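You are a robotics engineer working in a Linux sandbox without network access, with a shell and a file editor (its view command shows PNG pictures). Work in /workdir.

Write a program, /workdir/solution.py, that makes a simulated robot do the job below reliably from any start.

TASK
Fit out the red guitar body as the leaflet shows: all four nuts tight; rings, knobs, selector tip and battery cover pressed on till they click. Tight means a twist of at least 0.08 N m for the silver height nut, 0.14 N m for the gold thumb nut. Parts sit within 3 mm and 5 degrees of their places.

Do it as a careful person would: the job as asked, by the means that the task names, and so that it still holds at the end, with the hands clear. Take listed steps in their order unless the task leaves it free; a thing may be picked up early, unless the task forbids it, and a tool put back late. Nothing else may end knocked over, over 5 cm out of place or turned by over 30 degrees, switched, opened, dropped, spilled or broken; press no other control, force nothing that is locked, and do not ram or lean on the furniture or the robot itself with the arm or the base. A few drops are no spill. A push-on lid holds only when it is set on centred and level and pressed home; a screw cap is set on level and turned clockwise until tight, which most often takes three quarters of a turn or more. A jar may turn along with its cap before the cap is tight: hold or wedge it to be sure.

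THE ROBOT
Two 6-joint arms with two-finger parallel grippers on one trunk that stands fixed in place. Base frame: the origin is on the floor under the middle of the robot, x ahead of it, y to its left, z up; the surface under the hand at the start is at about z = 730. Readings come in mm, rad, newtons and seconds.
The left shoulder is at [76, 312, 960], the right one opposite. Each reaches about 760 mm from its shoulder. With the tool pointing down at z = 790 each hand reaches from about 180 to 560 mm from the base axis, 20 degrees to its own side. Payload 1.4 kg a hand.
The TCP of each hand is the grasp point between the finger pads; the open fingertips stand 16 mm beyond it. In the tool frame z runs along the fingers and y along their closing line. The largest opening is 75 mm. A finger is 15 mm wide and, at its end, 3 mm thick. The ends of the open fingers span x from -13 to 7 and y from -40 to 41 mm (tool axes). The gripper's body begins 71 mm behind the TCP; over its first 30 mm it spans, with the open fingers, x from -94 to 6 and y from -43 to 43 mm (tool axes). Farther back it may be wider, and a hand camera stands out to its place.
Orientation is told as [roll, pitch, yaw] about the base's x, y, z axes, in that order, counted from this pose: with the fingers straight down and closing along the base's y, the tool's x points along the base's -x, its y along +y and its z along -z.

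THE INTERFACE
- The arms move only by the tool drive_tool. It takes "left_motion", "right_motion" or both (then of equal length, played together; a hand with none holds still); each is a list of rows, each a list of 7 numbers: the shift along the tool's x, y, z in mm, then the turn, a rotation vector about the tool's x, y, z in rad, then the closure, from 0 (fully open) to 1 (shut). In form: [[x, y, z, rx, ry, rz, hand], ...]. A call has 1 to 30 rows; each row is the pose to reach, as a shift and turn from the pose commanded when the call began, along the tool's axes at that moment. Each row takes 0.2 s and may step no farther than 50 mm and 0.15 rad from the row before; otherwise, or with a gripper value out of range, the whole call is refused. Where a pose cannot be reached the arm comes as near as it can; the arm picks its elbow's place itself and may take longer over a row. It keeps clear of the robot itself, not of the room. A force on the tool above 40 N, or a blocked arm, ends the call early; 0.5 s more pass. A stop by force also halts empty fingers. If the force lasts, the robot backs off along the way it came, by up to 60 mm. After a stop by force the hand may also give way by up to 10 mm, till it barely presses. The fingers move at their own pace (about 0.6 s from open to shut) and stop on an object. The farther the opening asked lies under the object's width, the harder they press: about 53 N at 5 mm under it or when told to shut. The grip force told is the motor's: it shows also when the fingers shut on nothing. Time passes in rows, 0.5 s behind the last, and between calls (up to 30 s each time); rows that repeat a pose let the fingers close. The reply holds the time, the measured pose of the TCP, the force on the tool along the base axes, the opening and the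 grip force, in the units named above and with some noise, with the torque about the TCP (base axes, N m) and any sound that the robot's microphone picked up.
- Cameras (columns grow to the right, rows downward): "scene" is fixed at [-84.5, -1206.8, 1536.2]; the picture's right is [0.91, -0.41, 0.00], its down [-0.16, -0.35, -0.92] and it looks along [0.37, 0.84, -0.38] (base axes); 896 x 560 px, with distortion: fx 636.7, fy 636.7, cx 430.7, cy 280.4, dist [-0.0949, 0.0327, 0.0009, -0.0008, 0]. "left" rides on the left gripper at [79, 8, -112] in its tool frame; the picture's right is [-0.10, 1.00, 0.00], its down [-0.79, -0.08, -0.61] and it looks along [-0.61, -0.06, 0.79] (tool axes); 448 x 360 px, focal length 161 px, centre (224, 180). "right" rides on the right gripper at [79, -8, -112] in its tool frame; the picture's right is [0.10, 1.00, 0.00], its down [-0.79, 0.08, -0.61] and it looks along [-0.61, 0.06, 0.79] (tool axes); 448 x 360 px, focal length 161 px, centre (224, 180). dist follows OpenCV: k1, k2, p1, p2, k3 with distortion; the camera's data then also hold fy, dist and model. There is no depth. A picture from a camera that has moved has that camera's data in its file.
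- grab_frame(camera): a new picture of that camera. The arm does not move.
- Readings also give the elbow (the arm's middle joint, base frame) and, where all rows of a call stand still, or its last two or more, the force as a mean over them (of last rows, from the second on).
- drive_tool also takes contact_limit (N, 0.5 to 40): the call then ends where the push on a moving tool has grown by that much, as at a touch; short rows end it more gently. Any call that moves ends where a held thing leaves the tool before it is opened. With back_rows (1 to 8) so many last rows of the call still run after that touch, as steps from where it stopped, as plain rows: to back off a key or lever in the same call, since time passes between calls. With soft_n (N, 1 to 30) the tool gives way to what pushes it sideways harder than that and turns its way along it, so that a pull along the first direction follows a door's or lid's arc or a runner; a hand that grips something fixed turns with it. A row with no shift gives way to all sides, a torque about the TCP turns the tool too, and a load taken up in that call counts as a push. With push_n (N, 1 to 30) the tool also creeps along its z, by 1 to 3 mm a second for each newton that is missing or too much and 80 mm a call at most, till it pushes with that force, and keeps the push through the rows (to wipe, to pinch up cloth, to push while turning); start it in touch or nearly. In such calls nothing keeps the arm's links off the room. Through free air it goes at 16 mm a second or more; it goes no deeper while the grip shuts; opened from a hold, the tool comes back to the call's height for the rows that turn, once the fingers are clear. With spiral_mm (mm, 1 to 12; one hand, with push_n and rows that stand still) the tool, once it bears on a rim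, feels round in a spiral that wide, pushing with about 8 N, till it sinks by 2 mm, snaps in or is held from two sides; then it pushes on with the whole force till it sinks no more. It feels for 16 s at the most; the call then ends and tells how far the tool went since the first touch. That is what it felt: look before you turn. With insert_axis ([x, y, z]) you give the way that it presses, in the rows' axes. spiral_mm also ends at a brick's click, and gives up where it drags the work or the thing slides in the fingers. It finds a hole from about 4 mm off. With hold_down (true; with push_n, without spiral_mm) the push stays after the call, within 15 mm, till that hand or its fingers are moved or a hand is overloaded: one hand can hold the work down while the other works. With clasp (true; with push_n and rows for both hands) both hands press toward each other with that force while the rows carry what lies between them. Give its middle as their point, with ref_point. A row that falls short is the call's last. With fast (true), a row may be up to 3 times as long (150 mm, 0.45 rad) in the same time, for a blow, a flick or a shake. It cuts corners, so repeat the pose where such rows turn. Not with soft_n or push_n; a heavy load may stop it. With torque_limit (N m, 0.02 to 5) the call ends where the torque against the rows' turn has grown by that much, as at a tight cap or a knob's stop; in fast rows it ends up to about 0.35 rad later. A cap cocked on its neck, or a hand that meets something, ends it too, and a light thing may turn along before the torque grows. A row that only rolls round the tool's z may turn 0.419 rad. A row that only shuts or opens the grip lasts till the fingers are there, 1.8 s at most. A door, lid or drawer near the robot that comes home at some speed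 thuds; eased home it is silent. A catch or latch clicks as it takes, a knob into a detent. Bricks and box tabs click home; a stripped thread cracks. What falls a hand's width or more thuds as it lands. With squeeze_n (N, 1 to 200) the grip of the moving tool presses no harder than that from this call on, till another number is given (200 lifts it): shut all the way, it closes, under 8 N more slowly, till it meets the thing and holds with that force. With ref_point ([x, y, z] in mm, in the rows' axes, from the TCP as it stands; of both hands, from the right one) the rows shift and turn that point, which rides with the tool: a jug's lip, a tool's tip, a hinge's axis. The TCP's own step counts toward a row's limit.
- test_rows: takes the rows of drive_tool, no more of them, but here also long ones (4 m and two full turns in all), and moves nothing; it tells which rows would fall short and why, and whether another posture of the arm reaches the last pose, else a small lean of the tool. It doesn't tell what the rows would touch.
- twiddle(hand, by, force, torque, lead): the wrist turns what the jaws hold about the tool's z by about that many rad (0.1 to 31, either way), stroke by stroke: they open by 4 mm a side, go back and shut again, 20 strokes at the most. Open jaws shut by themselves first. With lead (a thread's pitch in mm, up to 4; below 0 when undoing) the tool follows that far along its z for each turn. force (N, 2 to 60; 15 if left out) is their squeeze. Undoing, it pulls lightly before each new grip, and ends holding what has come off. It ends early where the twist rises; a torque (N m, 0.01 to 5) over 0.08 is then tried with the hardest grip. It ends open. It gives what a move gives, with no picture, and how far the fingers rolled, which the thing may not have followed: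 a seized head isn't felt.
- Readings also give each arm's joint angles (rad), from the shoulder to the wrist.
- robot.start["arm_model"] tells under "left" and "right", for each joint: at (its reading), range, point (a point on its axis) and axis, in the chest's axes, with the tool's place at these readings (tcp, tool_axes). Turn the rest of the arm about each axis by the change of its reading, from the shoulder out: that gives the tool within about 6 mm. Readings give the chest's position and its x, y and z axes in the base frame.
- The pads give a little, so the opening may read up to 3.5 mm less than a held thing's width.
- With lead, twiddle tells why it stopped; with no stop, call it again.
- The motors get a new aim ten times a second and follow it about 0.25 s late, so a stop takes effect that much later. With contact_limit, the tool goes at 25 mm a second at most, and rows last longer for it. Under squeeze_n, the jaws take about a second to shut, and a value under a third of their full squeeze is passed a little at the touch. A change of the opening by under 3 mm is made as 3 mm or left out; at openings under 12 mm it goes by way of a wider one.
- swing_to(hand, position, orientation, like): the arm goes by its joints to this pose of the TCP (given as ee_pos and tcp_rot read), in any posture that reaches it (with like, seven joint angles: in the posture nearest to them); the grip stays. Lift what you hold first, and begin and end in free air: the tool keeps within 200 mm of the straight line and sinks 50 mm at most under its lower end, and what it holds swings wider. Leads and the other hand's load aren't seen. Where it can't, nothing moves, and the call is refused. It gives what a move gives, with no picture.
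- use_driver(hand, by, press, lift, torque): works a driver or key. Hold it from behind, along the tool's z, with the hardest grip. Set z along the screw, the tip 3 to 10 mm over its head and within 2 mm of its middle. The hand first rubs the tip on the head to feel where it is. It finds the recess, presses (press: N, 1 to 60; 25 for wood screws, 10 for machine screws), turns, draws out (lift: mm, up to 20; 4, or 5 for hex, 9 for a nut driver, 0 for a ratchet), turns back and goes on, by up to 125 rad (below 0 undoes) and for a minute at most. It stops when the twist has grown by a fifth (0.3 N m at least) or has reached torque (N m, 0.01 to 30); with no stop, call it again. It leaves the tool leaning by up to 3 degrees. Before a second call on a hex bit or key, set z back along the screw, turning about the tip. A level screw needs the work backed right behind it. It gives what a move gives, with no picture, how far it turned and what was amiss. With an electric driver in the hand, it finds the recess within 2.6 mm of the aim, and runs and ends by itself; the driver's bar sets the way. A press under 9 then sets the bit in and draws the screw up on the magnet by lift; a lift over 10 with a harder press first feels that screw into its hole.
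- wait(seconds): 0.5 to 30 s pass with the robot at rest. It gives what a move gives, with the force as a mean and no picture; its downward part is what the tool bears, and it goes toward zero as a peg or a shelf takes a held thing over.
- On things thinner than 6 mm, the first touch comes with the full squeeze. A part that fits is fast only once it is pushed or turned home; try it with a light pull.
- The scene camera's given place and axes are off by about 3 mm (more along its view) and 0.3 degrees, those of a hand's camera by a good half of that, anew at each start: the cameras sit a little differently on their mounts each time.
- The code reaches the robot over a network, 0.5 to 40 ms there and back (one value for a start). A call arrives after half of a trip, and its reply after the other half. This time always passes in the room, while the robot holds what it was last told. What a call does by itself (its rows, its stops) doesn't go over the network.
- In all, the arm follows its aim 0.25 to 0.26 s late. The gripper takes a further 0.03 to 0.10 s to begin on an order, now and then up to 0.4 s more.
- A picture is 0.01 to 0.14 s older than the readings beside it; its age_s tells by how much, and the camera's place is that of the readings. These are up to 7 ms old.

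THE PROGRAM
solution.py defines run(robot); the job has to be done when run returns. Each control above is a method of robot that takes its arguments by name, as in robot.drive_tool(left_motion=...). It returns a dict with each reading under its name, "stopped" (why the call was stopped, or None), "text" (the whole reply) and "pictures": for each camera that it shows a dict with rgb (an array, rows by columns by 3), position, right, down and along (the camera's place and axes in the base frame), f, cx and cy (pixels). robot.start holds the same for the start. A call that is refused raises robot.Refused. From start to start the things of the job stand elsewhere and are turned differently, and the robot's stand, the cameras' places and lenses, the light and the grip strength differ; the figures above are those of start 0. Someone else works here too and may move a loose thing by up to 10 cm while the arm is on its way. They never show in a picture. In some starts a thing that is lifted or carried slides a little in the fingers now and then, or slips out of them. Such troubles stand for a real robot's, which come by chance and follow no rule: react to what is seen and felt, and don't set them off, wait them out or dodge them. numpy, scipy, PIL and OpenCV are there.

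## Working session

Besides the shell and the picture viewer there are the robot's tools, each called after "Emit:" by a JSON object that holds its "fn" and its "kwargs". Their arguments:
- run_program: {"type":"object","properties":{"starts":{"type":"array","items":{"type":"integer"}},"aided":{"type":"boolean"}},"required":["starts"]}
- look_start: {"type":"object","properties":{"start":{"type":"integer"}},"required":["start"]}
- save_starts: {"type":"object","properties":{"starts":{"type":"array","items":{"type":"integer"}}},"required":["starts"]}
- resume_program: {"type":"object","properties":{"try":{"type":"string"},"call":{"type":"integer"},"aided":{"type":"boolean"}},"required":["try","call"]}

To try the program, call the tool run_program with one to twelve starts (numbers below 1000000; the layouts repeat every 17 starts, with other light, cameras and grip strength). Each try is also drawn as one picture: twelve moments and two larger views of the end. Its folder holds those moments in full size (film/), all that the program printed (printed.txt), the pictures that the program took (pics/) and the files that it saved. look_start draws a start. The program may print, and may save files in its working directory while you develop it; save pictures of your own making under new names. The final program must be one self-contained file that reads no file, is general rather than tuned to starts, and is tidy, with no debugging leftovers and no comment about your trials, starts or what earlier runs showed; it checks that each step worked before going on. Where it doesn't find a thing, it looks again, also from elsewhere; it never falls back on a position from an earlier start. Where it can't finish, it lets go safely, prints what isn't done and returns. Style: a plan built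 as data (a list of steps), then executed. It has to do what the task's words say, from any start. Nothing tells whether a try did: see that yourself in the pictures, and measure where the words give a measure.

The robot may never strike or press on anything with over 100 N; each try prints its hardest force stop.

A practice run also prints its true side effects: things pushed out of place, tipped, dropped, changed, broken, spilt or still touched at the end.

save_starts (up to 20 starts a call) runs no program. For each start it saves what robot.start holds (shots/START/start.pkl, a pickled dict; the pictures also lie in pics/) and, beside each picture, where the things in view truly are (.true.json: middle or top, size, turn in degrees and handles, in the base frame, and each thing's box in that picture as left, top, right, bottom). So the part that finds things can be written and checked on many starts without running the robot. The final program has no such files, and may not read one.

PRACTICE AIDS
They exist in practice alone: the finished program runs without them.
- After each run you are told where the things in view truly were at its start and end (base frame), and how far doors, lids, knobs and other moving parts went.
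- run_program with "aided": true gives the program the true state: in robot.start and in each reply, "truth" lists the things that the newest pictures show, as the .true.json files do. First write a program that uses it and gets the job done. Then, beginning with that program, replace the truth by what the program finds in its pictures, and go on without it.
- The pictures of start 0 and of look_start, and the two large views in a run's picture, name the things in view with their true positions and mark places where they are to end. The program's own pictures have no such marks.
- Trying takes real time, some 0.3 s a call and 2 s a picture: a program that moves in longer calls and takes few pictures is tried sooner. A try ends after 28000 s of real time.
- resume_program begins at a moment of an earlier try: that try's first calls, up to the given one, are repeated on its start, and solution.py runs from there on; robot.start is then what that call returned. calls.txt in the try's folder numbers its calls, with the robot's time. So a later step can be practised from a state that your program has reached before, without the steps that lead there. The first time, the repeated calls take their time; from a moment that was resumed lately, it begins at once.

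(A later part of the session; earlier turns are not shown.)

```bash
cd /workdir && cat dev/70_act.py
```

```text
# ---------------------------------------------------------------- handling the parts

HOVER = 42.0  # how far over a grasp the hand takes its last look
NUT_TURNS = 6  # from the first thread to the stop
NUT_SQUEEZE = 40
SIDE_VIEWS = ((-30, 0, 230, 0.3, 0.9, 0), (-60, 0, 210, 0.1, 1.5, 0.3), (0, -30, 210, 0.6, 0.4, -0.3),
              (-40, 0, 200, 0, -0.5, 0.3), (-30, 0, 220, 0.4, -1.4, -0.1), (-60, -20, 190, 0.7, -0.3, 0.1))
SURVEY = ((0, -190), (220, -140), (430, -140), (430, 90), (240, 90), (60, 140))  # mirrored for the left hand


def in_axes(R, cov):
    """A pose covariance that is given in a frame's own axes, in the world's."""
    M = np.kron(np.eye(2), R)
    return M @ cov @ M.T


def apart(a, b, lever=50.0):
    """How far two poses differ, with turns counted at this lever."""
    return np.linalg.norm(twist_to(a, b) * np.repeat([1, lever], 3))


class Bench:
    """The two hands, what is known of the parts, and the skills to handle them."""

    def __init__(self, robot):
        self.hands = [Hand(robot, side) for side in ("left", "right")]
        self.parts, self.pockets, self.busy, self.chart = [], dict(POCKETS), None, None
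        self.bare = Ground([])

    def ground(self, *without):
        return Ground([part for part in self.parts if part not in without])

    def use(self, hand):
        """Get the other hand out of the way."""
        if self.busy not in (None, hand):
            self.busy.travel(PARKED, 0)
        self.busy = hand

    # Looking

    def marks(self):
        return [(shape, np.eye(4)) for shape in (*self.pockets.values(), BOARD_EDGE, POSTS)]

    def fitted_shapes(self, *without):
        return [(part.kind.shape, part.pose) for part in self.parts if part.fitted and part not in without]

    def look(self, hand):
        """A picture whose camera pose is put right by the body's marks."""
        view = hand.look()
        own = len(view.screens)
        view.screens += self.fitted_shapes() + ([(hand.load.kind.shape, view.tool @ hand.hold)] if hand.load else [])
        learn_from(hand, view, self.marks())
        del view.screens[own:]
        return view

    def watch(self, hand):
        """Look, and bring the list of the loose parts in line with what is seen."""
        view = self.look(hand)
        self.chart.add(view, [(BODY, np.eye(4)), *self.fitted_shapes()])
        earlier, self.parts = self.parts, [part for part in self.parts if part.fitted]
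        for kind in KINDS:
            taken = [part.place for part in self.parts if part.kind is kind]
            for spot in self.chart.spots(kind, taken, kind.count - len(taken)):
                same = [part for part in earlier if part.kind is kind and part not in self.parts
                        and np.linalg.norm((part.place - spot)[:2]) < 14 + 0.3 * kind.radius]
                part = same[0] if same else Part(kind, resting(kind, np.eye(3), spot))
                distance = np.linalg.norm(view.eye - spot)
                if distance < min(0.75 * part.seen_at, 330) and view.shows(spot[None] + 7 * Z, 12)[0]:
                    part.pose, part.seen_at = locate(kind, [view], self.bare, spot, False)[1], distance
                self.parts.append(part)
        return view

    def watch_spot(self, hand, target, distance, *angles, floor=SAFE_Z):
        goal = hand.reachable_gaze(np.array(target, float), distance, *angles, floor=floor)
        if goal is None:
            return None
        self.use(hand)
        hand.travel(goal, 4)
        return self.watch(hand)

    def survey(self, hand, turn=0.0):
        for x, y in SURVEY:
            self.watch_spot(hand, (-hand.chain.mirror * x, y, BOARD_Z - BODY_Z), 240, 0.1, turn)

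    def start_up(self):
        """Let each arm learn where it truly is over the body, and find the parts."""
        for hand in sorted(self.hands, key=lambda hand: hand.q[0]):
            hand.travel(PARKED, 0)
        for hand in self.hands:
            self.use(hand)
            hand.relax()
            hand.geometry.fit_mount([hand.robot.start["pictures"][hand.side]], FULL_OPENING)
            find_body(hand, self.marks())
            self.chart = self.chart or Chart(self.bare, hand.geometry.body)
            for x, y, *how in SIDE_VIEWS:
                self.watch_spot(hand, (x, y, 0), *how)
            self.survey(hand)

    def nearest_hand(self, place):
        return min(self.hands, key=lambda hand: np.linalg.norm(apply(hand.geometry.body, place) - hand.chain.shoulder)
                   - 60 * (hand is self.busy))

    def find(self, kind, near=None):
        """A loose part of this kind; if none is known, the bench is searched again from other sides."""
        for turn in (0.9, -0.9, 0.0, None):
            loose = [part for part in self.parts if part.kind is kind and not part.fitted]
            if loose:
                return loose[0] if near is None else min(loose, key=lambda part: np.linalg.norm(part.place - near))
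            if turn is not None:
                say(f"  searching for the {kind.name}")
                self.chart.weight *= 0.1
                for hand in sorted(self.hands, key=lambda hand: hand is not self.busy):
                    hand.opening = FULL_OPENING
                    self.watch_spot(hand, (-40, 0, 0), 220, 0.1, turn)
                    self.survey(hand, turn)
        raise Trouble(f"no {kind.name} was found")

    # Taking and setting down

    def sight(self, kind, goal, drop, near, **options):
        """Look at a loose part from two sides and hover over it; gives the part and the move that takes it."""
        views, taker, hover = [], None, None
        for attempt in range(10):
            part = self.find(kind, near)
            ground, near = self.ground(part), part.place
            if views and part.seen_at == 0:
                move = plan_move(self.hands, ground, part, goal, drop, taker, **options)
                if move is None:
                    raise Trouble(f"no way was found to take the {kind.name}")
                if hover is not None and move.hand is taker and apart(hover, raised(move.tool, HOVER)) < 20:
                    return part, move
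                views, taker = views[-2:] if taker is move.hand else [], move.hand
                hover = raised(move.tool, HOVER) if views else None
            else:
                views, hover = [], None
                taker = self.nearest_hand(near)
            if hover is None:
                taker.opening = FULL_OPENING
                view = self.watch_spot(taker, near, 175, 0.0, (0.8, -0.8, 0.0)[attempt % 3], floor=near[2] + 45)
            else:
                taker.opening = move.pinch.opening
                taker.travel(hover, 3)
                view = self.watch(taker)
            if view is None:
                self.chart.forget(kind, near, kind.radius + 20)
                self.parts.remove(part)
            elif part in self.parts:
                views.append(view)
                score, part.pose = locate(kind, views, Ground([p for p in self.parts if p is not part]), near)
                scores = [Likeness(kind, [v], near)(part.pose[None, :3, :3], part.place[None], 0.5)[0] for v in views]
                part.seen_at = 0 if min(scores) > 0.15 and min(scores) > 0.3 * max(scores) else 200
                say(f"  seen {np.round(scores, 2).tolist()} {part.place} T{np.degrees(angle(part.pose[:3, 2], Z)):.0f} {against_truth(taker, part)}")
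        raise Trouble(f"the {kind.name} was not made out")

    def pick(self, part, move):
        hand = move.hand
        hand.opening = move.pinch.opening
        hand.settle(raised(move.tool, 18), 1.5)
        miss = hand.glide(move.tool)
        if np.linalg.norm(miss[:3]) > 2:
            miss = hand.glide(move.tool, shake=1.4)
        say(f"  {hand.side} cost {move.cost:.1f} tilt {np.degrees(angle(move.tool[:3, 2], -Z)):.0f} final {move.final} miss {miss[:3]}")
        if np.linalg.norm(miss[:3]) > 4:
            raise Trouble(f"the fingers did not get round the {part.kind.name}")
        hand.grip(0, squeeze_n=200)
        say(f"  width {hand.width} of {move.pinch.width}")
        if not -3.6 < hand.width - move.pinch.width < 2.5 or hand.width < 1:
            hand.grip(move.pinch.opening)
            raise Trouble(f"the {part.kind.name} did not lie between the fingers as planned")
        hand.load, hand.hold = part, inv(move.tool) @ part.pose
        hand.hold[::2, 3] = (inv(hand.pose) @ part.pose)[::2, 3]
        self.chart.forget(part.kind, part.place, part.kind.radius + 25)
        hand.glide(raised(hand.pose, 35), shake=0, step=8)
        self.refit_load(hand, self.look(hand))

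    def refit_load(self, hand, view):
        """Bring the hold up to date with a picture; gives how far the load has moved in the fingers."""
        part, start, R = hand.load, view.tool @ hand.hold, view.tool[:3, :3]
        sight = unit(start[:3, 3] - view.eye)
        cov = in_axes(R, spread([1.2, 0.5, 1.2], [0.01, 0.02, 0.015]))
        cov[:3, :3] -= 0.9 * np.outer(cov[:3, :3] @ sight, cov[:3, :3] @ sight) / (sight @ cov[:3, :3] @ sight)
        result = fit([view], part.kind.shape, start, cov, (4, 3, 2))
        likeness = Likeness(part.kind, [view], start[:3, 3])
        value = likeness(result.pose[None, :3, :3], result.pose[None, :3, 3], 0.5)[0]
        steps = RANDOM.normal(size=(300, 3))
        slid = evolve(likeness, Rotation.from_rotvec(steps[:, :1] * 0.15 * R[:, 1]).as_matrix() @ start[:3, :3],
                      start[:3, 3] + steps[:, 1:2] * 4 * Z, 1.5 * Z, 0.06 * R[:, 1], (1.2, 1.2, 0.5, 0.5, 0.5), along=True)
        other = fit([view], part.kind.shape, slid, cov, (2, 2))
        gain = likeness(other.pose[None, :3, :3], other.pose[None, :3, 3], 0.5)[0] - value
        if gain > 0.15 and other.score > result.score + 0.08:
            result = other
        moved = apart(start, result.pose, part.kind.radius)
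        note(tag="load", twist=twist_to(hand.hold, inv(view.tool) @ result.pose), score=result.score, pose=result.pose, view=view.pose, kind=part.kind.name)
        if result.score > 0.3:
            hand.hold = inv(view.tool) @ result.pose
        part.pose = view.tool @ hand.hold
        say(f"    load {result.score:.2f} value {value:.2f} gain {gain:.2f} moved {moved:.1f} {against_truth(hand, part)}")
        return moved

    def put(self, hand, target, opening):
        """Set the load down on the bench, aslant if it has to be and will fall upright."""
        part = hand.load
        kind, ground = part.kind, self.ground(part)
        spot = np.r_[target[:2, 3], ground.height(target[:2, 3])]
        slants = np.linspace(-1, 1, 17) * kind.topple * (target[2, 2] > 0.9)
        turns = [target @ alike @ frame(R=rot(slant * hand.hold[1, :3])) for slant in slants for alike in kind.alike]
        tools = np.array([resting(kind, T[:3, :3], spot) for T in turns]) @ inv(hand.hold)
        cost, lift = pose_costs(hand, ground, tools, hand.width, opening, 4, 0.02)
        cost += 5 * np.abs(slants).repeat(len(kind.alike))
        if not np.isfinite(cost.min()):
            raise Trouble(f"the {kind.name} can't be set down in this hold")
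        tool = raised(tools[cost.argmin()], lift[cost.argmin()])
        hand.travel(raised(tool, 25), 1)
        miss = hand.glide(tool)
        say(f"  put at {spot} tilt {np.degrees(angle(tool[:3, 2], -Z)):.0f} slant {np.degrees(slants[cost.argmin() // len(kind.alike)]):.0f} lift {lift[cost.argmin()]:.1f} miss {miss[:3]}")
        self.let_go(hand, opening)
        self.parts.remove(part)
        self.watch(hand)
        return spot

    def let_go(self, hand, opening):
        part = hand.load
        for wider in (hand.width + 4, opening):
            hand.grip(min(wider, opening))
        part.pose, hand.load = hand.pose @ hand.hold, None
        hand.glide(raised(hand.pose, HOVER), shake=0, step=8)

    def fetch(self, kind, goal, drop):
        """Take a part of this kind in a hold in which it can be fitted, setting it down between holds if need be."""
        near = None
        for moves in range(7):
            part, move = self.sight(kind, goal, drop, near, move_cost=MOVE_COST * (1 + moves))
            self.pick(part, move)
            if move.final:
                return move
            near = self.put(move.hand, move.target, move.pinch.opening)
        raise Trouble(f"no good hold of the {kind.name} was found")

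    def recover(self):
        """After a trouble, rise clear, and set a part that is still held down on the bench."""
        hand = self.busy
        if hand is None:
            return
        hand.relax()
        if hand.load and hand.width < 1:
            say("  lost the load")
            self.parts.remove(hand.load)
            hand.load = None
        place = hand.pose[:3, 3]
        with contextlib.suppress(Trouble):
            hand.glide(raised(hand.pose, max(SAFE_Z - hand.lowest(hand.pose), 5)), shake=0)
        if hand.load:
            self.refit_load(hand, self.look(hand))
            targets = self.ground(hand.load).rests(hand.load.kind, hand.geometry.body)
            for target in sorted(targets, key=lambda T: np.linalg.norm(T[:3, 3] - place) - 300 * T[2, 2]):
                with contextlib.suppress(Trouble):
                    if hand.load:
                        self.put(hand, target, min(hand.width + 16, FULL_OPENING))
        elif self.chart:
            hand.opening = FULL_OPENING
            self.watch_spot(hand, [*place[:2], BOARD_Z - BODY_Z], 230)

    # Fitting

    def refit_base(self, hand, view, part):
        cov = spread([1.0, 1.0, 0.3], [0.003, 0.003, 0.02]) + hand.geometry.doubt(view.q, view.lag, part.place)
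        screens = self.fitted_shapes(part) + [(hand.load.kind.shape, view.tool @ hand.hold), (BODY, np.eye(4))]
        result = fit([view], part.kind.shape, part.pose, cov, (3, 2, 2), screens=screens)
        note(tag="fit", score=result.score, pose=result.pose, view=view.pose, kind=part.kind.name)
        say(f"    base {result.score:.2f} {result.pose[:3, 3]}")
        return result.pose if result.score > 0.4 else part.pose

    def insert(self, hand, step, base, opening):
        """Bring the load over its place and dab it on the rim, each time where the hole most likely is, till it sinks in."""
        part = hand.load
        tools = step.goal(base) @ part.kind.alike @ inv(hand.hold)
        cost, lift = pose_costs(hand, self.ground(part), tools, hand.width, opening, step.drop + 2, 0.02)
        if not np.isfinite(cost.min()):
            raise Trouble(f"the {part.kind.name} can't be brought to its place in this hold")
        tool, lift = tools[cost.argmin()], lift[cost.argmin()]
        goal = tool @ hand.hold
        say(f"  fitting at tilt {np.degrees(angle(tool[:3, 2], -Z)):.0f} lift {lift:.1f}")

        def aim():
            view = self.look(hand)
            moved = self.refit_load(hand, view)
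            shift = self.refit_base(hand, view, base) @ inv(base.pose) if base else np.eye(4)
            place = frame(apply(shift, goal[:3, 3]), rot(rotvec(shift[:3, :3])[2] * Z) @ goal[:3, :3])
            return hand.pose @ inv(view.tool) @ place @ inv(hand.hold), moved

        top, enough = step.entry, min(0.6 * step.entry, 5.0)
        hand.travel(raised(tool, top + 22), 3)
        hand.settle(raised(aim()[0], top + 9), 2)
        grid = np.stack(np.meshgrid(*[np.arange(-5, 5.1, 0.25)] * 2), -1)
        far = (grid ** 2).sum(-1)
        belief = fresh = np.exp(-far / (2 * 1.1 ** 2)) + 0.05 * np.exp(-far / (2 * 2.5 ** 2))
        for attempt in range(14):
            tool, moved = aim()
            belief = fresh if moved > 2.5 else belief
            feeling = attempt == 0 and step.entry < 6
            offset = grid.reshape(-1, 2)[cv2.GaussianBlur(belief, (0, 0), 3).argmax()]
            if feeling:
                offset = 4.5 * unit(tool[:2, 1])
            landed, now = self.dab(hand, tool, offset, top, 1 if feeling else 4)
            say(f"  dab {attempt} aim {offset} top {top:.1f} landed {landed} now {now}")
            if now[2] < top - enough and not feeling:
                return self.sink(hand, tool, lift)
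            belief = belief * (1 - 0.85 * np.exp(-(((grid - landed[:2]) ** 2).sum(-1) / 1.2 ** 2) ** 2))
            top = now[2] if feeling else max(top, min(now[2], top + 2))
            hand.glide(raised(hand.pose, top + 7 - now[2]), shake=0)
        raise Trouble(f"the {part.kind.name} did not go in")

    def dab(self, hand, tool, offset, top, stirs):
        """Come down on one spot and stir; gives where the tool landed and where it got to, from its goal."""
        hand.settle(hand.over(frame(tool[:3, 3] + [*offset, top], tool[:3, :3]), 5), 1.2)
        hand.dip(hand.pose[2, 3] - tool[2, 3] - top + 2.5)
        landed = now = twist_to(tool, hand.pose)[:3]
        for _ in range(stirs):
            before = now[2]
            hand.wiggle()
            now = twist_to(tool, hand.pose)[:3]
            if now[2] < top - 6 or before - now[2] < 0.7:
                break
        return landed, now

    def sink(self, hand, tool, lift):
        """Lower a load that has entered its hole, as far as the fingers can follow."""
        goal = frame([*hand.pose[:2, 3], tool[2, 3] + lift], tool[:3, :3])
        left = hand.glide(raised(goal, -1.5))[2] - 1.5 if hand.pose[2, 3] > goal[2, 3] + 2 else 0
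        for force in (2, 4, 6, 8):
            say(f"  sink left {left:.1f} {reading(hand)}")
            if left < 1.5:
                break
            hand.wiggle(force, 4)
            left = hand.pose[2, 3] - goal[2, 3]
        if left > 4:
            raise Trouble(f"the {hand.load.kind.name} stuck on its way in")

    def press_home(self, hand, clicks):
        for force in (12, 18, 24, 30, 36):
            if hand.clicks == clicks:
                hand.press(force)
        if hand.clicks == clicks:
            raise Trouble(f"the {hand.load.kind.name} did not click")

    def tighten(self, nut, rise):
        """Screw a nut down, stroke by stroke, till the pads twice slip on it; it stands so far over its seat."""
        plan = plan_stroke(self.hands, self.ground(nut), nut)
        if plan is None:
            raise Trouble(f"no way was found to turn the {nut.kind.name}")
        hand, tool, turn = plan
        width, turned, slips = nut.kind.pinches[0].width, 0.0, 0
        self.use(hand)
        hand.opening = width + 2 * NUT_ROOM
        hand.travel(raised(tool, HOVER), 3)
        view = self.look(hand)
        centre = apply(hand.pose @ inv(view.tool), nut.place)
        tool = frame(centre - nut.place) @ tool
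        say(f"  strokes {hand.side} tilt {np.degrees(angle(tool[:3, 2], -Z)):.0f} turn {np.degrees(turn):.0f}")
        while turned < 2 * np.pi * (NUT_TURNS + 3):
            start = raised(tool, rise * max(0, 1 - (turned + turn / 2) / (2 * np.pi * NUT_TURNS)))
            hand.settle(raised(start, 12), 2.5)
            miss = hand.glide(start)
            hand.grip(0, squeeze_n=NUT_SQUEEZE)
            if abs(hand.width - width + 1) > 2.6:
                hand.grip(width + 2 * NUT_ROOM, squeeze_n=200)
                raise Trouble(f"the {nut.kind.name} was not between the fingers")
            hand.circle(start, centre, -turn, 2.0)
            lag, strained, gripped = hand.aim - hand.q, hand.q, hand.width
            torque = hand.reply[hand.side + "_wrist_torque"]
            hand.grip(width + 2 * NUT_ROOM, squeeze_n=200)
            spring = abs(hand.q[5] - strained[5])
            turned += turn
            say(f"    turned {turned / 2 / np.pi:.2f} miss {miss[:3]} w {gripped} lag {(lag * 1e3).round()} spring {spring * 1e3:.0f} Tz {torque[2]} {truth_only(hand, nut)}")
            slips = slips + 1 if spring > 0.03 and turned > 2 * np.pi * (NUT_TURNS - 0.5) else 0
            end = frame(centre, rot(-turn * Z)) @ frame(-centre) @ raised(start, 18)
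            hand.glide(end, shake=0, step=8)
            if slips == 2:
                return hand.glide(raised(end, HOVER - 18), shake=0, step=10)
            hand.circle(end, centre, turn)
        raise Trouble(f"the {nut.kind.name} did not come tight")
```

```bash
cd /workdir && cat dev/80_job.py exp/rec.py exp/full.py b.sh r.sh build.py pack.py; head -c 1500 dev/95_weights.py | cut -c1-150
```

```text
# ---------------------------------------------------------------- the job


@dataclass(eq=False)
class Step:
    """One part of the leaflet, and how it goes on."""
    number: int  # of the leaflet's picture
    kind: Kind
    seat: tuple  # the part's middle when it is home
    entry: float  # how far over its seat, or its first thread, it meets the rim
    drop: float = 2.0  # how far over its seat it may be let go
    thread: float = 0.0  # how far it is screwed down
    clicks: bool = False
    on: Kind = None  # the fitted part that it goes onto and is lined up with
    covers: str = None  # the pocket that it hides

    def goal(self, base=None):
        """Where the part goes in; on a base, it follows that one's play."""
        pose = frame(np.add(self.seat, self.thread * Z))
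        return pose if base is None else base.pose @ inv(base.seat) @ pose


PLAN = [
    Step(2, TAILPIECE, (TAIL_X, 0, 9), 22.5, drop=6),
    Step(2, HEIGHT_NUT, (BRIDGE_X, BRIDGE_Y, 6), 14.5, thread=5),
    Step(2, HEIGHT_NUT, (BRIDGE_X, -BRIDGE_Y, 6), 14.5, thread=5),
    Step(3, BRIDGE, (BRIDGE_X, 0, 15), 11.5, drop=4),
    Step(3, THUMB_NUT, (TAIL_X, TAIL_Y, 22), 3.2, drop=0, thread=6),
    Step(3, THUMB_NUT, (TAIL_X, -TAIL_Y, 22), 3.2, drop=0, thread=6),
    Step(4, SILVER_PICKUP, (PICKUP_X[0], 0, -1), 14, drop=6, covers="silver pickup"),
    Step(4, BLACK_PICKUP, (PICKUP_X[1], 0, -1), 14, drop=6, covers="black pickup"),
    Step(5, RING, (PICKUP_X[0], 0, 4), 11.6, drop=0, clicks=True, on=SILVER_PICKUP),
    Step(5, RING, (PICKUP_X[1], 0, 4), 11.6, drop=0, clicks=True, on=BLACK_PICKUP),
    Step(6, BATTERY, (*BATTERY_AT, -14), 22.5, drop=16),
    Step(6, SELECTOR, (*SELECTOR_AT, 5), 16, drop=5, covers="selector"),
    Step(6, PLATE, (*PLATE_AT, 2), 14.5, drop=5, covers="plate"),
    Step(7, COVER, (*BATTERY_AT, 5), 4, drop=0, clicks=True, covers="battery"),
    Step(7, TIP, (*SELECTOR_AT, 24), 11, drop=0, clicks=True, on=SELECTOR),
    Step(7, KNOB, (PLATE_AT[0] + SHAFT_X, PLATE_AT[1], 15), 12, drop=0, clicks=True, on=PLATE),
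    Step(7, KNOB, (PLATE_AT[0] - SHAFT_X, PLATE_AT[1], 15), 12, drop=0, clicks=True, on=PLATE),
]
TRIES = 4


def fit_part(bench, step):
    """Fetch a part and put it in its place; gives the part."""
    base = next((part for part in bench.parts if part.fitted and part.kind is step.on), None)
    move = bench.fetch(step.kind, step.goal(base), step.drop)
    hand, part, clicks = move.hand, move.hand.load, move.hand.clicks
    bench.insert(hand, step, base, move.pinch.opening)
    if step.clicks:
        bench.press_home(hand, clicks)
    bench.let_go(hand, move.pinch.opening)
    part.pose, part.seat, part.fitted = raised(step.goal(base), -step.thread), frame(step.seat), True
    view = bench.look(hand)
    result = fit([view], step.kind.shape, raised(part.pose, step.thread), spread([1, 1, 0.3], [0.003, 0.003, 0.02]),
                 (3, 2, 2), screens=bench.fitted_shapes(part) + [(BODY, np.eye(4))])
    note(tag="fit", score=result.score, pose=result.pose, view=view.pose, kind=part.kind.name)
    say(f"  in place {result.score:.2f} {result.pose[:3, 3]} {truth_only(hand, part)}")
    if result.score > 0.4 and not step.thread:
        part.pose = frame([*result.pose[:2, 3], step.seat[2]], rot(rotvec(result.pose[:3, :3])[2] * Z))
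    bench.pockets.pop(step.covers, None)
    return part


def do_step(bench, step):
    """Carry one step out, with new tries after troubles; gives the last trouble if it stays undone."""
    part = None
    for _ in range(TRIES):
        try:
            part = part or fit_part(bench, step)
            if step.thread:
                bench.tighten(part, step.thread)
            return None
        except Trouble as error:
            trouble = error
            say(f"  TROUBLE {error} | {extra(bench.busy.reply['text'])}")
            with contextlib.suppress(Trouble):
                bench.recover()
    return trouble


def run(robot):
    bench, left = Bench(robot), list(PLAN)
    try:
        bench.start_up()
        say(known_parts(bench))
        for step in PLAN:
            say(f"{step.kind.name} t {robot.t:.0f} call {robot.n} real {time.time() - T0:.0f} cpu {time.process_time():.0f}")
            if step.on and step.on in [other.kind for other in left]:
                continue
            trouble = do_step(bench, step)
            if trouble:
                print(f"Leaflet step {step.number}: {trouble}.")
            else:
                left.remove(step)
    except Trouble as trouble:
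        print(f"Stopped: {trouble}.")
    for hand in sorted(bench.hands, key=lambda hand: hand is not bench.busy):
        with contextlib.suppress(Trouble):
            hand.travel(PARKED)
    print("Not done: " + ", ".join(step.kind.name for step in left) if left else "The guitar is fitted out.")


import pickle, time, traceback
LOG = []
np.set_printoptions(suppress=True, precision=1, linewidth=200)
class Rec:
    "records every call"
    def __init__(s, robot):
        s.r, s.start, s.Refused, s.n, s.truth, s.t = robot, robot.start, robot.Refused, 0, robot.start.get('truth'), 0
    def __getattr__(s, name):
        def call(**kw):
            rep = getattr(s.r, name)(**kw); s.n += 1; s.t = rep.get('t', s.t)
            if rep.get('truth'): s.truth = rep['truth']
            keep = dict(rep)
            if keep.get('pictures'): keep['pictures'] = {c: {**p, 'rgb': cv2.imencode('.png', np.ascontiguousarray(p['rgb']), [cv2.IMWRITE_PNG_COMPRESSION, 1])[1]} for c, p in keep['pictures'].items()}
            LOG.append(dict(n=s.n, call=name, args=kw, reply=keep))
            return rep
        return call
def note(**kw):
    if kw.get('tag') == 'text':
        if 'heard' in kw['text']: say('    ' + kw['text'][kw['text'].index('heard'):][:60])
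    else: LOG.append(dict(call='note', **kw))
def dump(robot, hands):
    pickle.dump(dict(log=LOG, start=robot.start, geo={h.side: {k: v for k, v in h.geometry.__dict__.items() if k != 'chain'} for h in hands}), open('log.pkl', 'wb'))
T0 = time.time(); real_run = run; BENCH = []
_init = Bench.__init__
def _new(self, robot): _init(self, robot); BENCH.append(self)
Bench.__init__ = _new
NAMES = {'black guitar pickup': BLACK_PICKUP, 'silver guitar pickup': SILVER_PICKUP, 'silver guitar bridge': BRIDGE, 'gold tailpiece': TAILPIECE, 'silver control plate': PLATE, 'pickup selector': SELECTOR, 'blue preamp battery': BATTERY, 'cream pickup ring': RING, 'silver height nut': HEIGHT_NUT, 'gold thumb nut': THUMB_NUT, 'black control knob': KNOB, 'orange selector tip': TIP, 'black battery cover': COVER}
def say(text): open('say.txt', 'a').write(text + '\n'); note(tag='say', text=text)
def extra(text): return ' | '.join(l for l in text.split('\n') if not l.startswith(('left_', 'right_', 'chest', 'head', 't:', 'left joints', 'right joints', 'truth')))[:300]
def reading(hand):
    r = hand.reply; s = hand.side
    return 'z %.1f F %s w %.1f' % (hand.pose[2, 3], r[s + '_ft_force'], hand.width)
def _true(hand, part):
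    b = hand.geometry.body; B = frame([1.35, .9, 0]) @ inv(frame([467 + 50 * round((b[0, 3] - 467) / 50), 42 + 50 * round((b[1, 3] - 42) / 50), 778], rot(-np.pi / 2 * Z)))
    ts = [(apply(B, t['centre']), t) for t in hand.robot.truth or [] if NAMES.get(t['name']) is part.kind]
    return min(ts, key=lambda a: np.linalg.norm(a[0] - part.place)) if ts else (None, None)
def against_truth(hand, part):
    p, t = _true(hand, part)
    return '' if t is None else 'err %s trueT %s' % (part.place - p, t.get('tilt'))
def truth_only(hand, part):
    if not hand.robot.start.get('truth'): return ''
    p, t = _true(hand, part)
    return '' if t is None else 'true %s yaw %s T %s' % (p, t['yaw'], t.get('tilt'))
def known_parts(bench):
    seen = {}
    for e in LOG:
        for t in (e.get('reply') or {}).get('truth') or []: seen[(t['name'], tuple(np.round(np.array(t['centre']) / 8)))] = t
    h = bench.hands[0]; keep = h.robot.truth; h.robot.truth = list(seen.values()); out = []
    for p in bench.parts:
        q, t = _true(h, p)
        if t is not None and np.linalg.norm(q - p.place) > 8: out.append('%s off %.0f' % (p.kind.name, np.linalg.norm(q - p.place)))
    h.robot.truth = keep
    return 'body %s known %d %s' % (h.geometry.body[:2, 3], len(bench.parts), out)
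def run(robot):
    robot = Rec(robot)
    try: real_run(robot)
    except Exception: say(traceback.format_exc()); print('CRASH')
    say('end t %.0f call %d real %.0f cpu %.0f' % (robot.t, robot.n, time.time() - T0, time.process_time()))
    dump(robot, BENCH[0].hands)
_do_step = do_step
def do_step(bench, step):
    try: return _do_step(bench, step)
    except Exception:
        say('  BUG ' + traceback.format_exc()[-500:]); bench.recover(); return 'bug'
#!/bin/bash
cd /workdir && python3 build.py exp/rec.py exp/full.py ${1:+exp/$1.py} && python3 -c "exec(open('solution.py').read())"
#!/bin/bash
cd /workdir; export OMP_NUM_THREADS=1 OPENBLAS_NUM_THREADS=1 PYTHONPATH=/workdir:/workdir/tmp:$PYTHONPATH; exec python3 "$@"
import glob,sys
def source(extra=()):
    return ''.join(open(f).read() for f in sorted(glob.glob('/workdir/dev/[0-9][0-9]_*.py'))+list(extra))
if __name__=='__main__':
    open('/workdir/solution.py','w').write(source(sys.argv[1:]))
"pack.py NET.pkl -> dev/95_weights.py"
import pickle,sys,numpy as np,zlib,base64,textwrap
P=pickle.load(open(sys.argv[1],'rb')); out=b''
for W,b in zip(P[::2],P[1::2]):
    scale=(np.abs(W).max((0,1))/63+1e-6).astype('<f2')
    out+=scale.tobytes()+b.astype('<f2').tobytes()+np.clip((W/scale.astype(np.float32)).round(),-127,127).astype(np.int8).tobytes()
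t=base64.b85encode(zlib.compress(out,9)).decode()
open('/workdir/dev/95_weights.py','w').write('\n\n# For each layer of the net: scales and biases (float16), then weights (int8); packed.\nNET_WEIGHTS = """\n'+'\n'.join(t[i:i+120] for i in range(0,len(t),120))+'\n"""\n')
print(len(t))


# For each layer of the net: scales and biases (float16), then weights (int8); packed.
NET_WEIGHTS = """
c-kDgXN+W7nx1#e^)7s*&#bJfcGKO{J+m{jmfM2#LkkfCD2M_D2?D_d1pN^Rf=fVxe#k+F03iW#1SI}ikxMPPl-3Mqch*2qbWfY<uIkEi=`%9CyK%k0=bm$P
YYT}&W})InMx5_^-{*;l_fP)n(cRHkNB`rodHmlW{r>TXCx7ku;K6@)L{9$Gqi+xYjpM)Z;QZ+I;lFzN|NcL(|H<x0AAk2Z|NNsr`n^B-5C81LUqnCr>p%XR
fAJsv+28xKfA`Pz57A%zjX#xs@~{6h=p#(DcelLsz)U=&JUeE>5@(F^y{7JqNA1zfl7JeYxc!y@IyUO>wM*#{#Ib{BU8W&x+vL8qs0zsQoeEy}0wLn+UL$Fq
WXigkG7-FkoT5;yGunBi6ptSvDrc1>ig}Z7dRr*2<8=Uf`%ub+RKR(+9mAyEez|Buq(sLvMQ(L=HVu|YGU%mf9Tzu7Q+Dla|3+1!GPA=yJ(t(OGRI}Mhgqgd
WGgQ@uHH_nK<yn4nwg06$0rWg%IIlf;9Su5NERpRooqMtl0Qds%ca>4kM$#UiuDVT%O6;IxCY9L+}Pu7_EBPpLGn^zDu#!xj5?7TSeZ#FyJ|6|s^<M3QT9-z
HkK<S{-Cj%JG6ZPdXE}vdc>11g`XkSJRj{G-Rc#J?AH8UoQR)^E$KR2SPmsfDE9d`1u=h7rFR!H_;hbe3qyTp4qM231#)F;AGBR@$%S6S{!k+8g{bIW`K^et
$wI3sd=4}H*Y_{3U$o5|IcqEEVIwe)wQMR1uEm>*7zLAK6^q2HXvi9((irv)CqI%?(z^{R^E(MBVr;t8)1HBH1zYb`BsQ~R=U9w;!F~2tqv5kVC|MoEy4Jne
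T7?I?D5}XT5p`N=(;%jH{<x*A*9Mbi60ZO!D&MaJlorAcz(*<Z?R*!DaA5ARSfIOxHk}vRd%by7A`x?=ElN_LvJY7qi5WFo52A<pqEI@h=xwMVYEXHA?kX$Z
Dodpyu17>UY{fEG&GvK`N>Sx7#T3gH>`As;ymvtq*7$a{-8EUd&`lF%LYJTfef;ySoVcRhJO8e%%EtZUIJLUU-nL;my;uBWdUI=>d@D)<n|8)KJ4E}Ee$Tkh
0x1>}e|ISg&yaX{GW)gL4K;5b&gRl_=Xk2^Q>GSb=x1eji5sFh@Iyu9Q3YhknWdTvf<L;SDtU%i+2B_T9BRUMqC07)ltY7iJ;!~Jk>^EobHvQXHInuq$(PmJ
O6;dV+yVComxeJXlF@qoiH(SXespmw9BE1pbbd0h-_BnQ_PRgYC3`$M_J5(FH$Kz92VSPnE5C=Xsq#JTGu-{;)NFh@*urNYe4CX0?|zh`Uw$k4s*ok;;urXQ
U+%9Sz3YBh==K-QVkcgIp5&-?ee)~dMW2ej-H(6t#b8?Uq;uJpdw+!l@+Y4hUC
```

```bash
cd /workdir && cut -c1-170 runs/021_start51/say.txt | grep -v "^    turned" | grep -v "    load" | head -150
```

```text
body [526.2  -8.5] known 17 ['ring off 35']
tailpiece t 110 call 61 real 67 cpu 15
  seen [1.01] [  11.1 -170.1  -29.5] T0 err [-0.3 -0.   0.5] trueT 0
  seen [1.16] [  11.2 -170.   -29.5] T0 err [-0.1  0.1  0.5] trueT 0
  seen [1.13, 0.86] [  11.5 -170.3  -29.5] T0 err [ 0.2 -0.2  0.5] trueT 0
  left cost 3.2 tilt 15 final True miss [ 0.9 -0.3 -1.3]
  width 17.5 of 18
  fitting at tilt 16 lift 0.0
  dab 0 aim [0. 0.] top 22.5 landed [ 0.4 -0.1 23.1] now [-1.1 -0.5 12.5]
  sink left 0.9 z 20.7 F [3.9, -1.5, -0.1] w 17.5
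  in place 0.62 [-126.8   -0.5    9.1] true [-126.7   -0.1    9. ] yaw 90.0 T 0
height nut t 180 call 92 real 112 cpu 21
  seen [1.08] [-269.4 -128.8  -32. ] T0 err [0.3 0.3 0. ] trueT 0
  seen [1.06, 1.07] [-269.1 -129.4  -32. ] T0 err [ 0.5 -0.3  0. ] trueT 0
  left cost 6.1 tilt 22 final True miss [-0.1 -1.2 -0.1]
  width 18.6 of 20
  fitting at tilt 23 lift 0.0
  dab 0 aim [0. 0.] top 14.5 landed [-1.1  0.1 15.6] now [-1.   0.6 15.2]
  dab 1 aim [0.5 0. ] top 15.2 landed [ 1.3  1.2 16.4] now [0.4 0.  9. ]
  sink left -0.6 z 25.9 F [0.8, -1.0, -0.2] w 18.2
  in place 0.66 [-79.6  37.7  11. ] true [-79.7  36.9  11. ] yaw 169.0 T 0
  strokes left tilt 30 turn 105
height nut t 612 call 272 real 344 cpu 26
  seen [0.95] [-440.     2.2  -44. ] T0 err [-0.4  0.3  0. ] trueT 0
  seen [0.95, 0.02] [-440.1    2.   -44. ] T0 err [-0.5  0.1  0. ] trueT 0
  seen [1.2] [-440.     2.9  -44. ] T0 err [-0.4  1.   0. ] trueT 0
  seen [1.18, 0.05] [-440.2    2.8  -44. ] T0 err [-0.6  0.9  0. ] trueT 0
  seen [1.15] [-439.6    2.4  -44. ] T0 err [0.1 0.5 0. ] trueT 0
  seen [1.14, 0.11] [-439.6    2.2  -44. ] T0 err [0.  0.3 0. ] trueT 0
  seen [0.44] [-440.     2.1  -44. ] T0 err [-0.3  0.2  0. ] trueT 0
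  seen [0.4, 0.1] [-440.     1.8  -44. ] T0 err [-0.3 -0.1  0. ] trueT 0
  seen [1.18] [-440.     2.7  -44. ] T0 err [-0.4  0.8  0. ] trueT 0
  seen [1.21, 0.15] [-439.8    1.9  -42.9] T8 err [-0.2  0.   1.1] trueT 0
  TROUBLE the height nut was not made out | 
  seen [0.93] [-440.     2.1  -44. ] T0 err [-0.3  0.2  0. ] trueT 0
  seen [0.89, 0.11] [-440.1    1.7  -44. ] T0 err [-0.5 -0.2  0. ] trueT 0
  seen [1.04] [-439.9    3.   -44. ] T0 err [-0.3  1.1  0. ] trueT 0
  seen [1.04, 0.08] [-439.8    2.7  -44. ] T0 err [-0.1  0.8  0. ] trueT 0
  seen [1.11] [-439.4    2.8  -44. ] T0 err [0.2 0.9 0. ] trueT 0
  seen [1.11, -0.02] [-439.4    2.8  -44. ] T0 err [0.2 0.9 0. ] trueT 0
  seen [0.84] [-439.9    2.7  -44. ] T0 err [-0.3  0.8  0. ] trueT 0
  seen [0.79, 0.12] [-440.2    2.4  -44. ] T0 err [-0.6  0.5  0. ] trueT 0
  seen [1.17] [-439.9    2.7  -44. ] T0 err [-0.2  0.8  0. ] trueT 0
  seen [1.15, 0.05] [-439.8    2.5  -44. ] T0 err [-0.2  0.6  0. ] trueT 0
  TROUBLE the height nut was not made out | 
  seen [0.97] [-440.1    1.9  -44. ] T0 err [-0.4  0.   0. ] trueT 0
  seen [0.96, 0.18] [-440.     1.6  -44. ] T0 err [-0.3 -0.3  0. ] trueT 0
  seen [1.22] [-439.7    2.8  -44. ] T0 err [-0.1  0.9  0. ] trueT 0
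  seen [1.21, 0.08] [-439.9    2.6  -44. ] T0 err [-0.3  0.7  0. ] trueT 0
  seen [0.99] [-439.4    2.9  -44. ] T0 err [0.3 1.  0. ] trueT 0
  seen [0.81] [-440.     2.4  -44. ] T0 err [-0.3  0.5  0. ] trueT 0
  seen [0.81, 0.09] [-440.1    2.3  -44. ] T0 err [-0.4  0.4  0. ] trueT 0
  seen [0.86] [-439.7    2.   -44. ] T0 err [-0.   0.1  0. ] trueT 0
  TROUBLE the height nut was not made out | 
  seen [0.02] [-440.     1.9  -44. ] T0 err [-0.3  0.   0. ] trueT 0
  seen [1.17] [-439.5    2.6  -44. ] T0 err [0.1 0.7 0. ] trueT 0
  seen [1.14, 0.1] [-439.9    2.3  -44. ] T0 err [-0.2  0.4  0. ] trueT 0
  seen [0.65] [-440.1    2.1  -44. ] T0 err [-0.4  0.2  0. ] trueT 0
  seen [0.09] [-439.6    1.8  -44. ] T0 err [ 0.  -0.1  0. ] trueT 0
  seen [1.04] [-439.5    2.6  -44. ] T0 err [0.1 0.7 0. ] trueT 0
  seen [1.02, 0.18] [-439.7    2.2  -44. ] T0 err [-0.   0.3  0. ] trueT 0
  seen [0.96] [-440.1    1.9  -44. ] T0 err [-0.4 -0.   0. ] trueT 0
  TROUBLE the height nut was not made out | 
bridge t 875 call 376 real 470 cpu 70
  seen [0.81] [-227.1   82.6  -31. ] T0 err [-0.5 -0.3  0. ] trueT 0
  seen [0.78, 0.68] [-227.    83.1  -31. ] T0 err [-0.4  0.2  0. ] trueT 0
  left cost 4.8 tilt 23 final True miss [-0.1 -0.6  2.2]
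  width 12.9 of 14
  fitting at tilt 23 lift 0.0
  dab 0 aim [0. 0.] top 11.5 landed [-1.   0.3 11.4] now [-0.9 -1.1  5.1]
  sink left -0.1 z 31.2 F [2.5, -1.6, -1.1] w 12.9
  in place 0.67 [-79.1   0.8  15.2] true [-78.7  -0.1  12. ] yaw -90.0 T 7
thumb nut t 929 call 403 real 496 cpu 75
  seen [0.85] [-352.9    5.7  -30. ] T0 err [-0.2 -0.2  0. ] trueT 0
  seen [0.84, 0.81] [-352.9    5.6  -30. ] T0 err [-0.3 -0.3  0. ] trueT 0
  left cost 3.6 tilt 15 final True miss [-0.3 -1.2  0.4]
  width 19.4 of 21
  fitting at tilt 15 lift 0.0
  dab 0 aim [3.2 3.2] top 3.2 landed [3.8 3.6 3.5] now [4.4 5.4 2. ]
  dab 1 aim [0. 0.] top 2.0 landed [-0.6  0.3  1.8] now [-1.5 -0.   1.8]
  dab 2 aim [ 0.8 -0.2] top 2.0 landed [0.8 0.3 3.4] now [ 1.6 -1.4  1.4]
  dab 3 aim [ 0. -1.] top 2.0 landed [ 0.7 -0.2  1.9] now [ 1.  -0.3  1.6]
  dab 4 aim [-0.5 -1.2] top 2.0 landed [-0.1 -1.5  1.9] now [ 0.5 -2.   1.5]
  dab 5 aim [-0.2  1.5] top 2.0 landed [-0.2  1.6  3. ] now [-1.   0.5  1.7]
  dab 6 aim [-1.5 -0.5] top 2.0 landed [-0.6 -0.1  3.9] now [ 0.9 -0.2  1.9]
  dab 7 aim [-1.8 -0.8] top 2.0 landed [-0.6 -0.8  5.3] now [ 0.1 -2.6  1.8]
  dab 8 aim [ 1.8 -1. ] top 2.0 landed [ 1.3 -0.1  5.8] now [ 0.5 -3.3  1.8]
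  dab 9 aim [-2.   0.5] top 2.0 landed [-1.1  1.5  3.5] now [-1.3 -0.5  2.1]
  dab 10 aim [-2.2 -0.2] top 2.1 landed [-2.6 -1.6  3.3] now [-3.5 -2.6  2.3]
  dab 11 aim [1.5 1.5] top 2.3 landed [1.4 0.8 4.2] now [2.1 0.3 2.1]
  dab 12 aim [ 1.5 -1.8] top 2.3 landed [ 0.  -0.8  4.9] now [ 0.8 -2.5  1.9]
  dab 13 aim [-2.2  0.2] top 2.3 landed [-2.9  0.4  2.5] now [-2.5 -0.1  2.1]
  TROUBLE the thumb nut did not go in | 
  put at [-240. -114.  -36.] tilt 15 slant 0 lift 0.0 miss [-2.4  0.9  0.5]
  seen [0.47] [-243. -115.  -30.] T0 err [-0.3  0.1  0. ] trueT 0
  seen [0.46, 0.77] [-243.2 -115.1  -30. ] T0 err [-0.5 -0.   0. ] trueT 0
  seen [0.43, 0.77, 0.75] [-243.3 -115.6  -30. ] T0 err [-0.6 -0.5  0. ] trueT 0
  seen [0.76, 0.75, 0.61] [-243.2 -115.8  -30. ] T0 err [-0.6 -0.7  0. ] trueT 0
  left cost 3.6 tilt 15 final True miss [ 0.1 -0.4 -0.8]
  width 18.6 of 21
  fitting at tilt 15 lift 0.0
  dab 0 aim [3.2 3.2] top 3.2 landed [4.2 2.2 3. ] now [4.2 1.9 2.5]
  dab 1 aim [0. 0.] top 2.5 landed [-0.3 -0.8  2.8] now [ 0.5 -1.7  2.3]
  dab 2 aim [0.2 0.5] top 2.5 landed [2.1 1.5 2.8] now [1.4 1.8 2.5]
  dab 3 aim [0.  0.8] top 2.5 landed [-1.3  1.2  0.9] now [ 0.2  1.  -2. ]
  sink left 0.0 z 39.0 F [-8.6, 5.2, 1.6] w 18.6
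  in place 0.68 [-126.2   41.8   28. ] true [-126.7   40.9   28. ] yaw 114.0 T 0
  strokes left tilt 30 turn 105
thumb nut t 1726 call 750 real 906 cpu 96
  seen [0.4] [-226.7 -167.2  -18. ] T0 err [ 0.9 -2.1 12. ] trueT 0
  seen [0.47, 0.88] [-227.9 -165.1  -30. ] T0 err [-0.3 -0.   0. ] trueT 0
  left cost 2.3 tilt 0 final True miss [1.  0.7 0.6]
  width 18.2 of 21
  fitting at tilt 0 lift 0.0
  dab 0 aim [-1.1 -4.4] top 3.2 landed [-0.8 -3.8  3. ] now [-0.1 -4.2  2.9]
  dab 1 aim [0. 0.] top 2.9 landed [ 0.4 -0.   2.9] now [-0.6  1.3 -1.5]
  sink left 0.0 z 39.2 F [-4.6, 1.1, 2.8] w 18.2
  in place 0.65 [-126.1  -41.2   28. ] true [-127.7  -42.1   28. ] yaw -127.0 T 0
  strokes left tilt 8 turn 180
  TROUBLE the thumb nut did not come tight | 
  strokes left tilt 8 turn 180
  TROUBLE the thumb nut was not between the fingers | 
  strokes left tilt 8 turn 180
  TROUBLE the thumb nut did not come tight | 
  strokes left tilt 8 turn 180
  TROUBLE the thumb nut did not come tight | 
silver pickup t 3772 call 1515 real 1878 cpu 111
  seen [0.86] [-443.6 -107.   -35. ] T0 err [1.1 0.1 0. ] trueT 0
  seen [0.77, 0.9] [-444.4 -107.7  -35. ] T0 err [ 0.2 -0.6  0. ] trueT 0
  left cost 4.5 tilt 23 final True miss [0.4 0.4 2.5]
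  width 37.2 of 38
  fitting at tilt 23 lift 0.0
  dab 0 aim [0. 0.] top 14.0 landed [ 0.9  0.2 16.7] now [-0.5 -4.4 11.5]
  dab 1 aim [-0.5 -0.2] top 14.0 landed [-0.   0.1 17.3] now [-1.7 -5.9 11.3]
  dab 2 aim [-0.8 -0.8] top 14.0 landed [-1.8 -1.4 15.2] now [-1.4 -1.3  7. ]
  sink left 0.1 z 21.9 F [6.2, -3.4, -1.2] w 37.2
  in place 0.78 [-28.5   0.4  -1.1] true [-26.6  -1.1  -1. ] yaw 91.0 T 0
black pickup t 3880 call 1563 real 1935 cpu 117
  seen [1.55] [-359.9 -184.6  -23. ] T0 err [-0.3 -0.5  0. ] trueT 0
  seen [1.53, 1.17] [-360.  -184.4  -23.4] T0 err [-0.3 -0.3 -0.4] trueT 0
  left cost 7.9 tilt 37 final True miss [-0.8 -1.3 -0.8]
  width 37.2 of 38
  fitting at tilt 37 lift 0.0
  dab 0 aim [0. 0.] top 14.0 landed [ 0.7 -0.  17.4] now [-1.5 -1.6 10.1]
  dab 1 aim [-0.8  0. ] top 14.0 landed [ 1.4 -0.  17.5] now [-1.1 -5.6  9.9]
  dab 2 aim [-0.8  0. ] top 14.0 landed [-1.2 -0.2 18.7] now [-2.8 -3.7 10.3]
  dab 3 aim [-0.2  1.2] top 14.0 landed [ 0.   0.6 16.6] now [-1.4 -0.9  1.4]
  sink left 0.0 z 21.0 F [-5.3, 3.7, 0.2] w 37.2
  in place 0.77 [46.6 -1.2 -1.7] true [48.3 -1.1 -1. ] yaw 91.0 T 0
ring t 3994 call 1616 real 1993 cpu 124
```

```bash
cd /workdir && cut -c1-150 runs/021_start51/say.txt | grep -v "^    turned" | grep -v "    load" | grep -v "  seen" | tail -n +95 | head -110
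```

```text
ring t 3994 call 1616 real 1993 cpu 124
  TROUBLE the ring was not made out | 
  TROUBLE no way was found to take the ring | 
  TROUBLE no way was found to take the ring | 
  TROUBLE no way was found to take the ring | 
ring t 4172 call 1687 real 2108 cpu 183
  TROUBLE no way was found to take the ring | 
  TROUBLE no way was found to take the ring | 
  TROUBLE no way was found to take the ring | 
  TROUBLE the ring was not made out | 
battery t 4285 call 1733 real 2186 cpu 224
  right cost 23.0 tilt 0 final False miss [2.1 1.3 0.6]
  width 25.1 of 26
  put at [  -6. -228.  -48.] tilt 2 slant 0 lift 0.0 miss [4.2 1.4 0.1]
    heard: thud, thud
  searching for the battery
  searching for the battery
  searching for the battery
  TROUBLE no battery was found | 
  searching for the battery
  searching for the battery
  searching for the battery
  TROUBLE no battery was found | 
  searching for the battery
  searching for the battery
  searching for the battery
  TROUBLE no battery was found | 
  searching for the battery
  searching for the battery
  searching for the battery
  TROUBLE no battery was found | 
selector t 4944 call 2121 real 2495 cpu 294
  right cost 2.9 tilt 0 final True miss [ 0.1 -2.4  2.7]
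  width 14.4 of 15
  fitting at tilt 1 lift 0.0
  dab 0 aim [0. 0.] top 16.0 landed [ 0.4  0.5 16.2] now [2.6 1.4 4.8]
  sink left 2.3 z 19.7 F [-0.5, -0.5, 0.1] w 14.4
  sink left 1.3 z 18.8 F [-6.2, -2.8, 3.1] w 14.4
  in place 0.82 [ 66.3 -77.5   5.2] true [ 68.3 -79.1   5. ] yaw -72.0 T 0
control plate t 5004 call 2149 real 2533 cpu 299
  right cost 6.2 tilt 22 final True miss [-0.3  2.3  1.5]
  width 28.9 of 30
  fitting at tilt 21 lift 3.5
  dab 0 aim [0. 0.] top 14.5 landed [ 0.1 -1.3 15.4] now [ 0.1 -1.  15.3]
  dab 1 aim [0.  0.5] top 15.3 landed [ 0.6  0.9 16.4] now [ 1.3  1.  14. ]
  dab 2 aim [-0.8  0.2] top 15.3 landed [-0.6 -1.4 16. ] now [ 1.8 -3.1  4.2]
  sink left 0.0 z 19.2 F [-1.4, -0.1, 0.5] w 28.9
  TROUBLE out of reach | 
  searching for the control plate
  searching for the control plate
  searching for the control plate
  searching for the control plate
  searching for the control plate
  TROUBLE the control plate was not made out | 
  searching for the control plate
  searching for the control plate
  searching for the control plate
  searching for the control plate
  searching for the control plate
  TROUBLE the control plate was not made out | 
  searching for the control plate
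  searching for the control plate
  searching for the control plate
  searching for the control plate
  searching for the control plate
  TROUBLE the control plate was not made out | 
battery cover t 6060 call 2695 real 3042 cpu 446
  right cost 18.8 tilt 30 final False miss [2.  0.1 0.7]
  width 30.8 of 33
  put at [ 198. -114.  -36.] tilt 30 slant 0 lift 0.0 miss [ 1.3 -0.2  1.4]
  left cost 10.4 tilt 38 final True miss [ 2.  -0.2  3.3]
  width 30.4 of 33
  fitting at tilt 38 lift 0.0
  dab 0 aim [-4.5  0. ] top 4.0 landed [-4.3  0.5  5.8] now [-6.1 -0.5  3.2]
  dab 1 aim [0. 0.] top 3.2 landed [ 1.2 -0.   6. ] now [-0.2 -2.3 -0.8]
  sink left 0.0 z 29.4 F [-7.7, 3.7, 2.6] w 30.4
    press 12 z 27.7 F [-7.5, 2.8, 10.5] w 30.4
    press 18 z 25.9 F [-4.4, 2.2, 16.3] w 30.4
    heard: snap
  in place 0.74 [-89.7  87.4   4.5] true [-88.6  84.9   5. ] yaw 90.0 T 0
selector tip t 6191 call 2756 real 3111 cpu 457
  right cost 20.4 tilt 0 final False miss [ 1.   0.  -0.7]
  width 11.0 of 12
  put at [330. -96. -36.] tilt 0 slant -0 lift 0.0 miss [1.6 0.9 0.2]
  right cost 15.5 tilt 7 final False miss [-0.6 -0.  -0.4]
  width 11.0 of 12
  put at [330. -96. -36.] tilt 60 slant 8 lift 0.0 miss [1.  0.3 1.6]
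  right cost 2.0 tilt 0 final True miss [ 0.1  0.9 -0.6]
  width 11.4 of 12
  fitting at tilt 0 lift 0.0
    base 0.86 [ 67.2 -78.6   5.4]
    base 0.83 [ 67.4 -78.    5.3]
  dab 0 aim [0. 0.] top 11.0 landed [ 1.2 -0.3 10.2] now [2.4 0.1 4.8]
  sink left 0.9 z 33.1 F [-2.1, -0.9, 1.0] w 11.4
    heard: snap
    press 12 z 30.2 F [1.5, 0.6, 10.7] w 11.4
  in place 0.72 [ 68.  -78.3  24.1] true [ 69.3 -79.1  23. ] yaw 162.0 T 0
knob t 6353 call 2825 real 3208 cpu 482
knob t 6353 call 2825 real 3208 cpu 482
end t 6359 call 2827 real 3210 cpu 482
```

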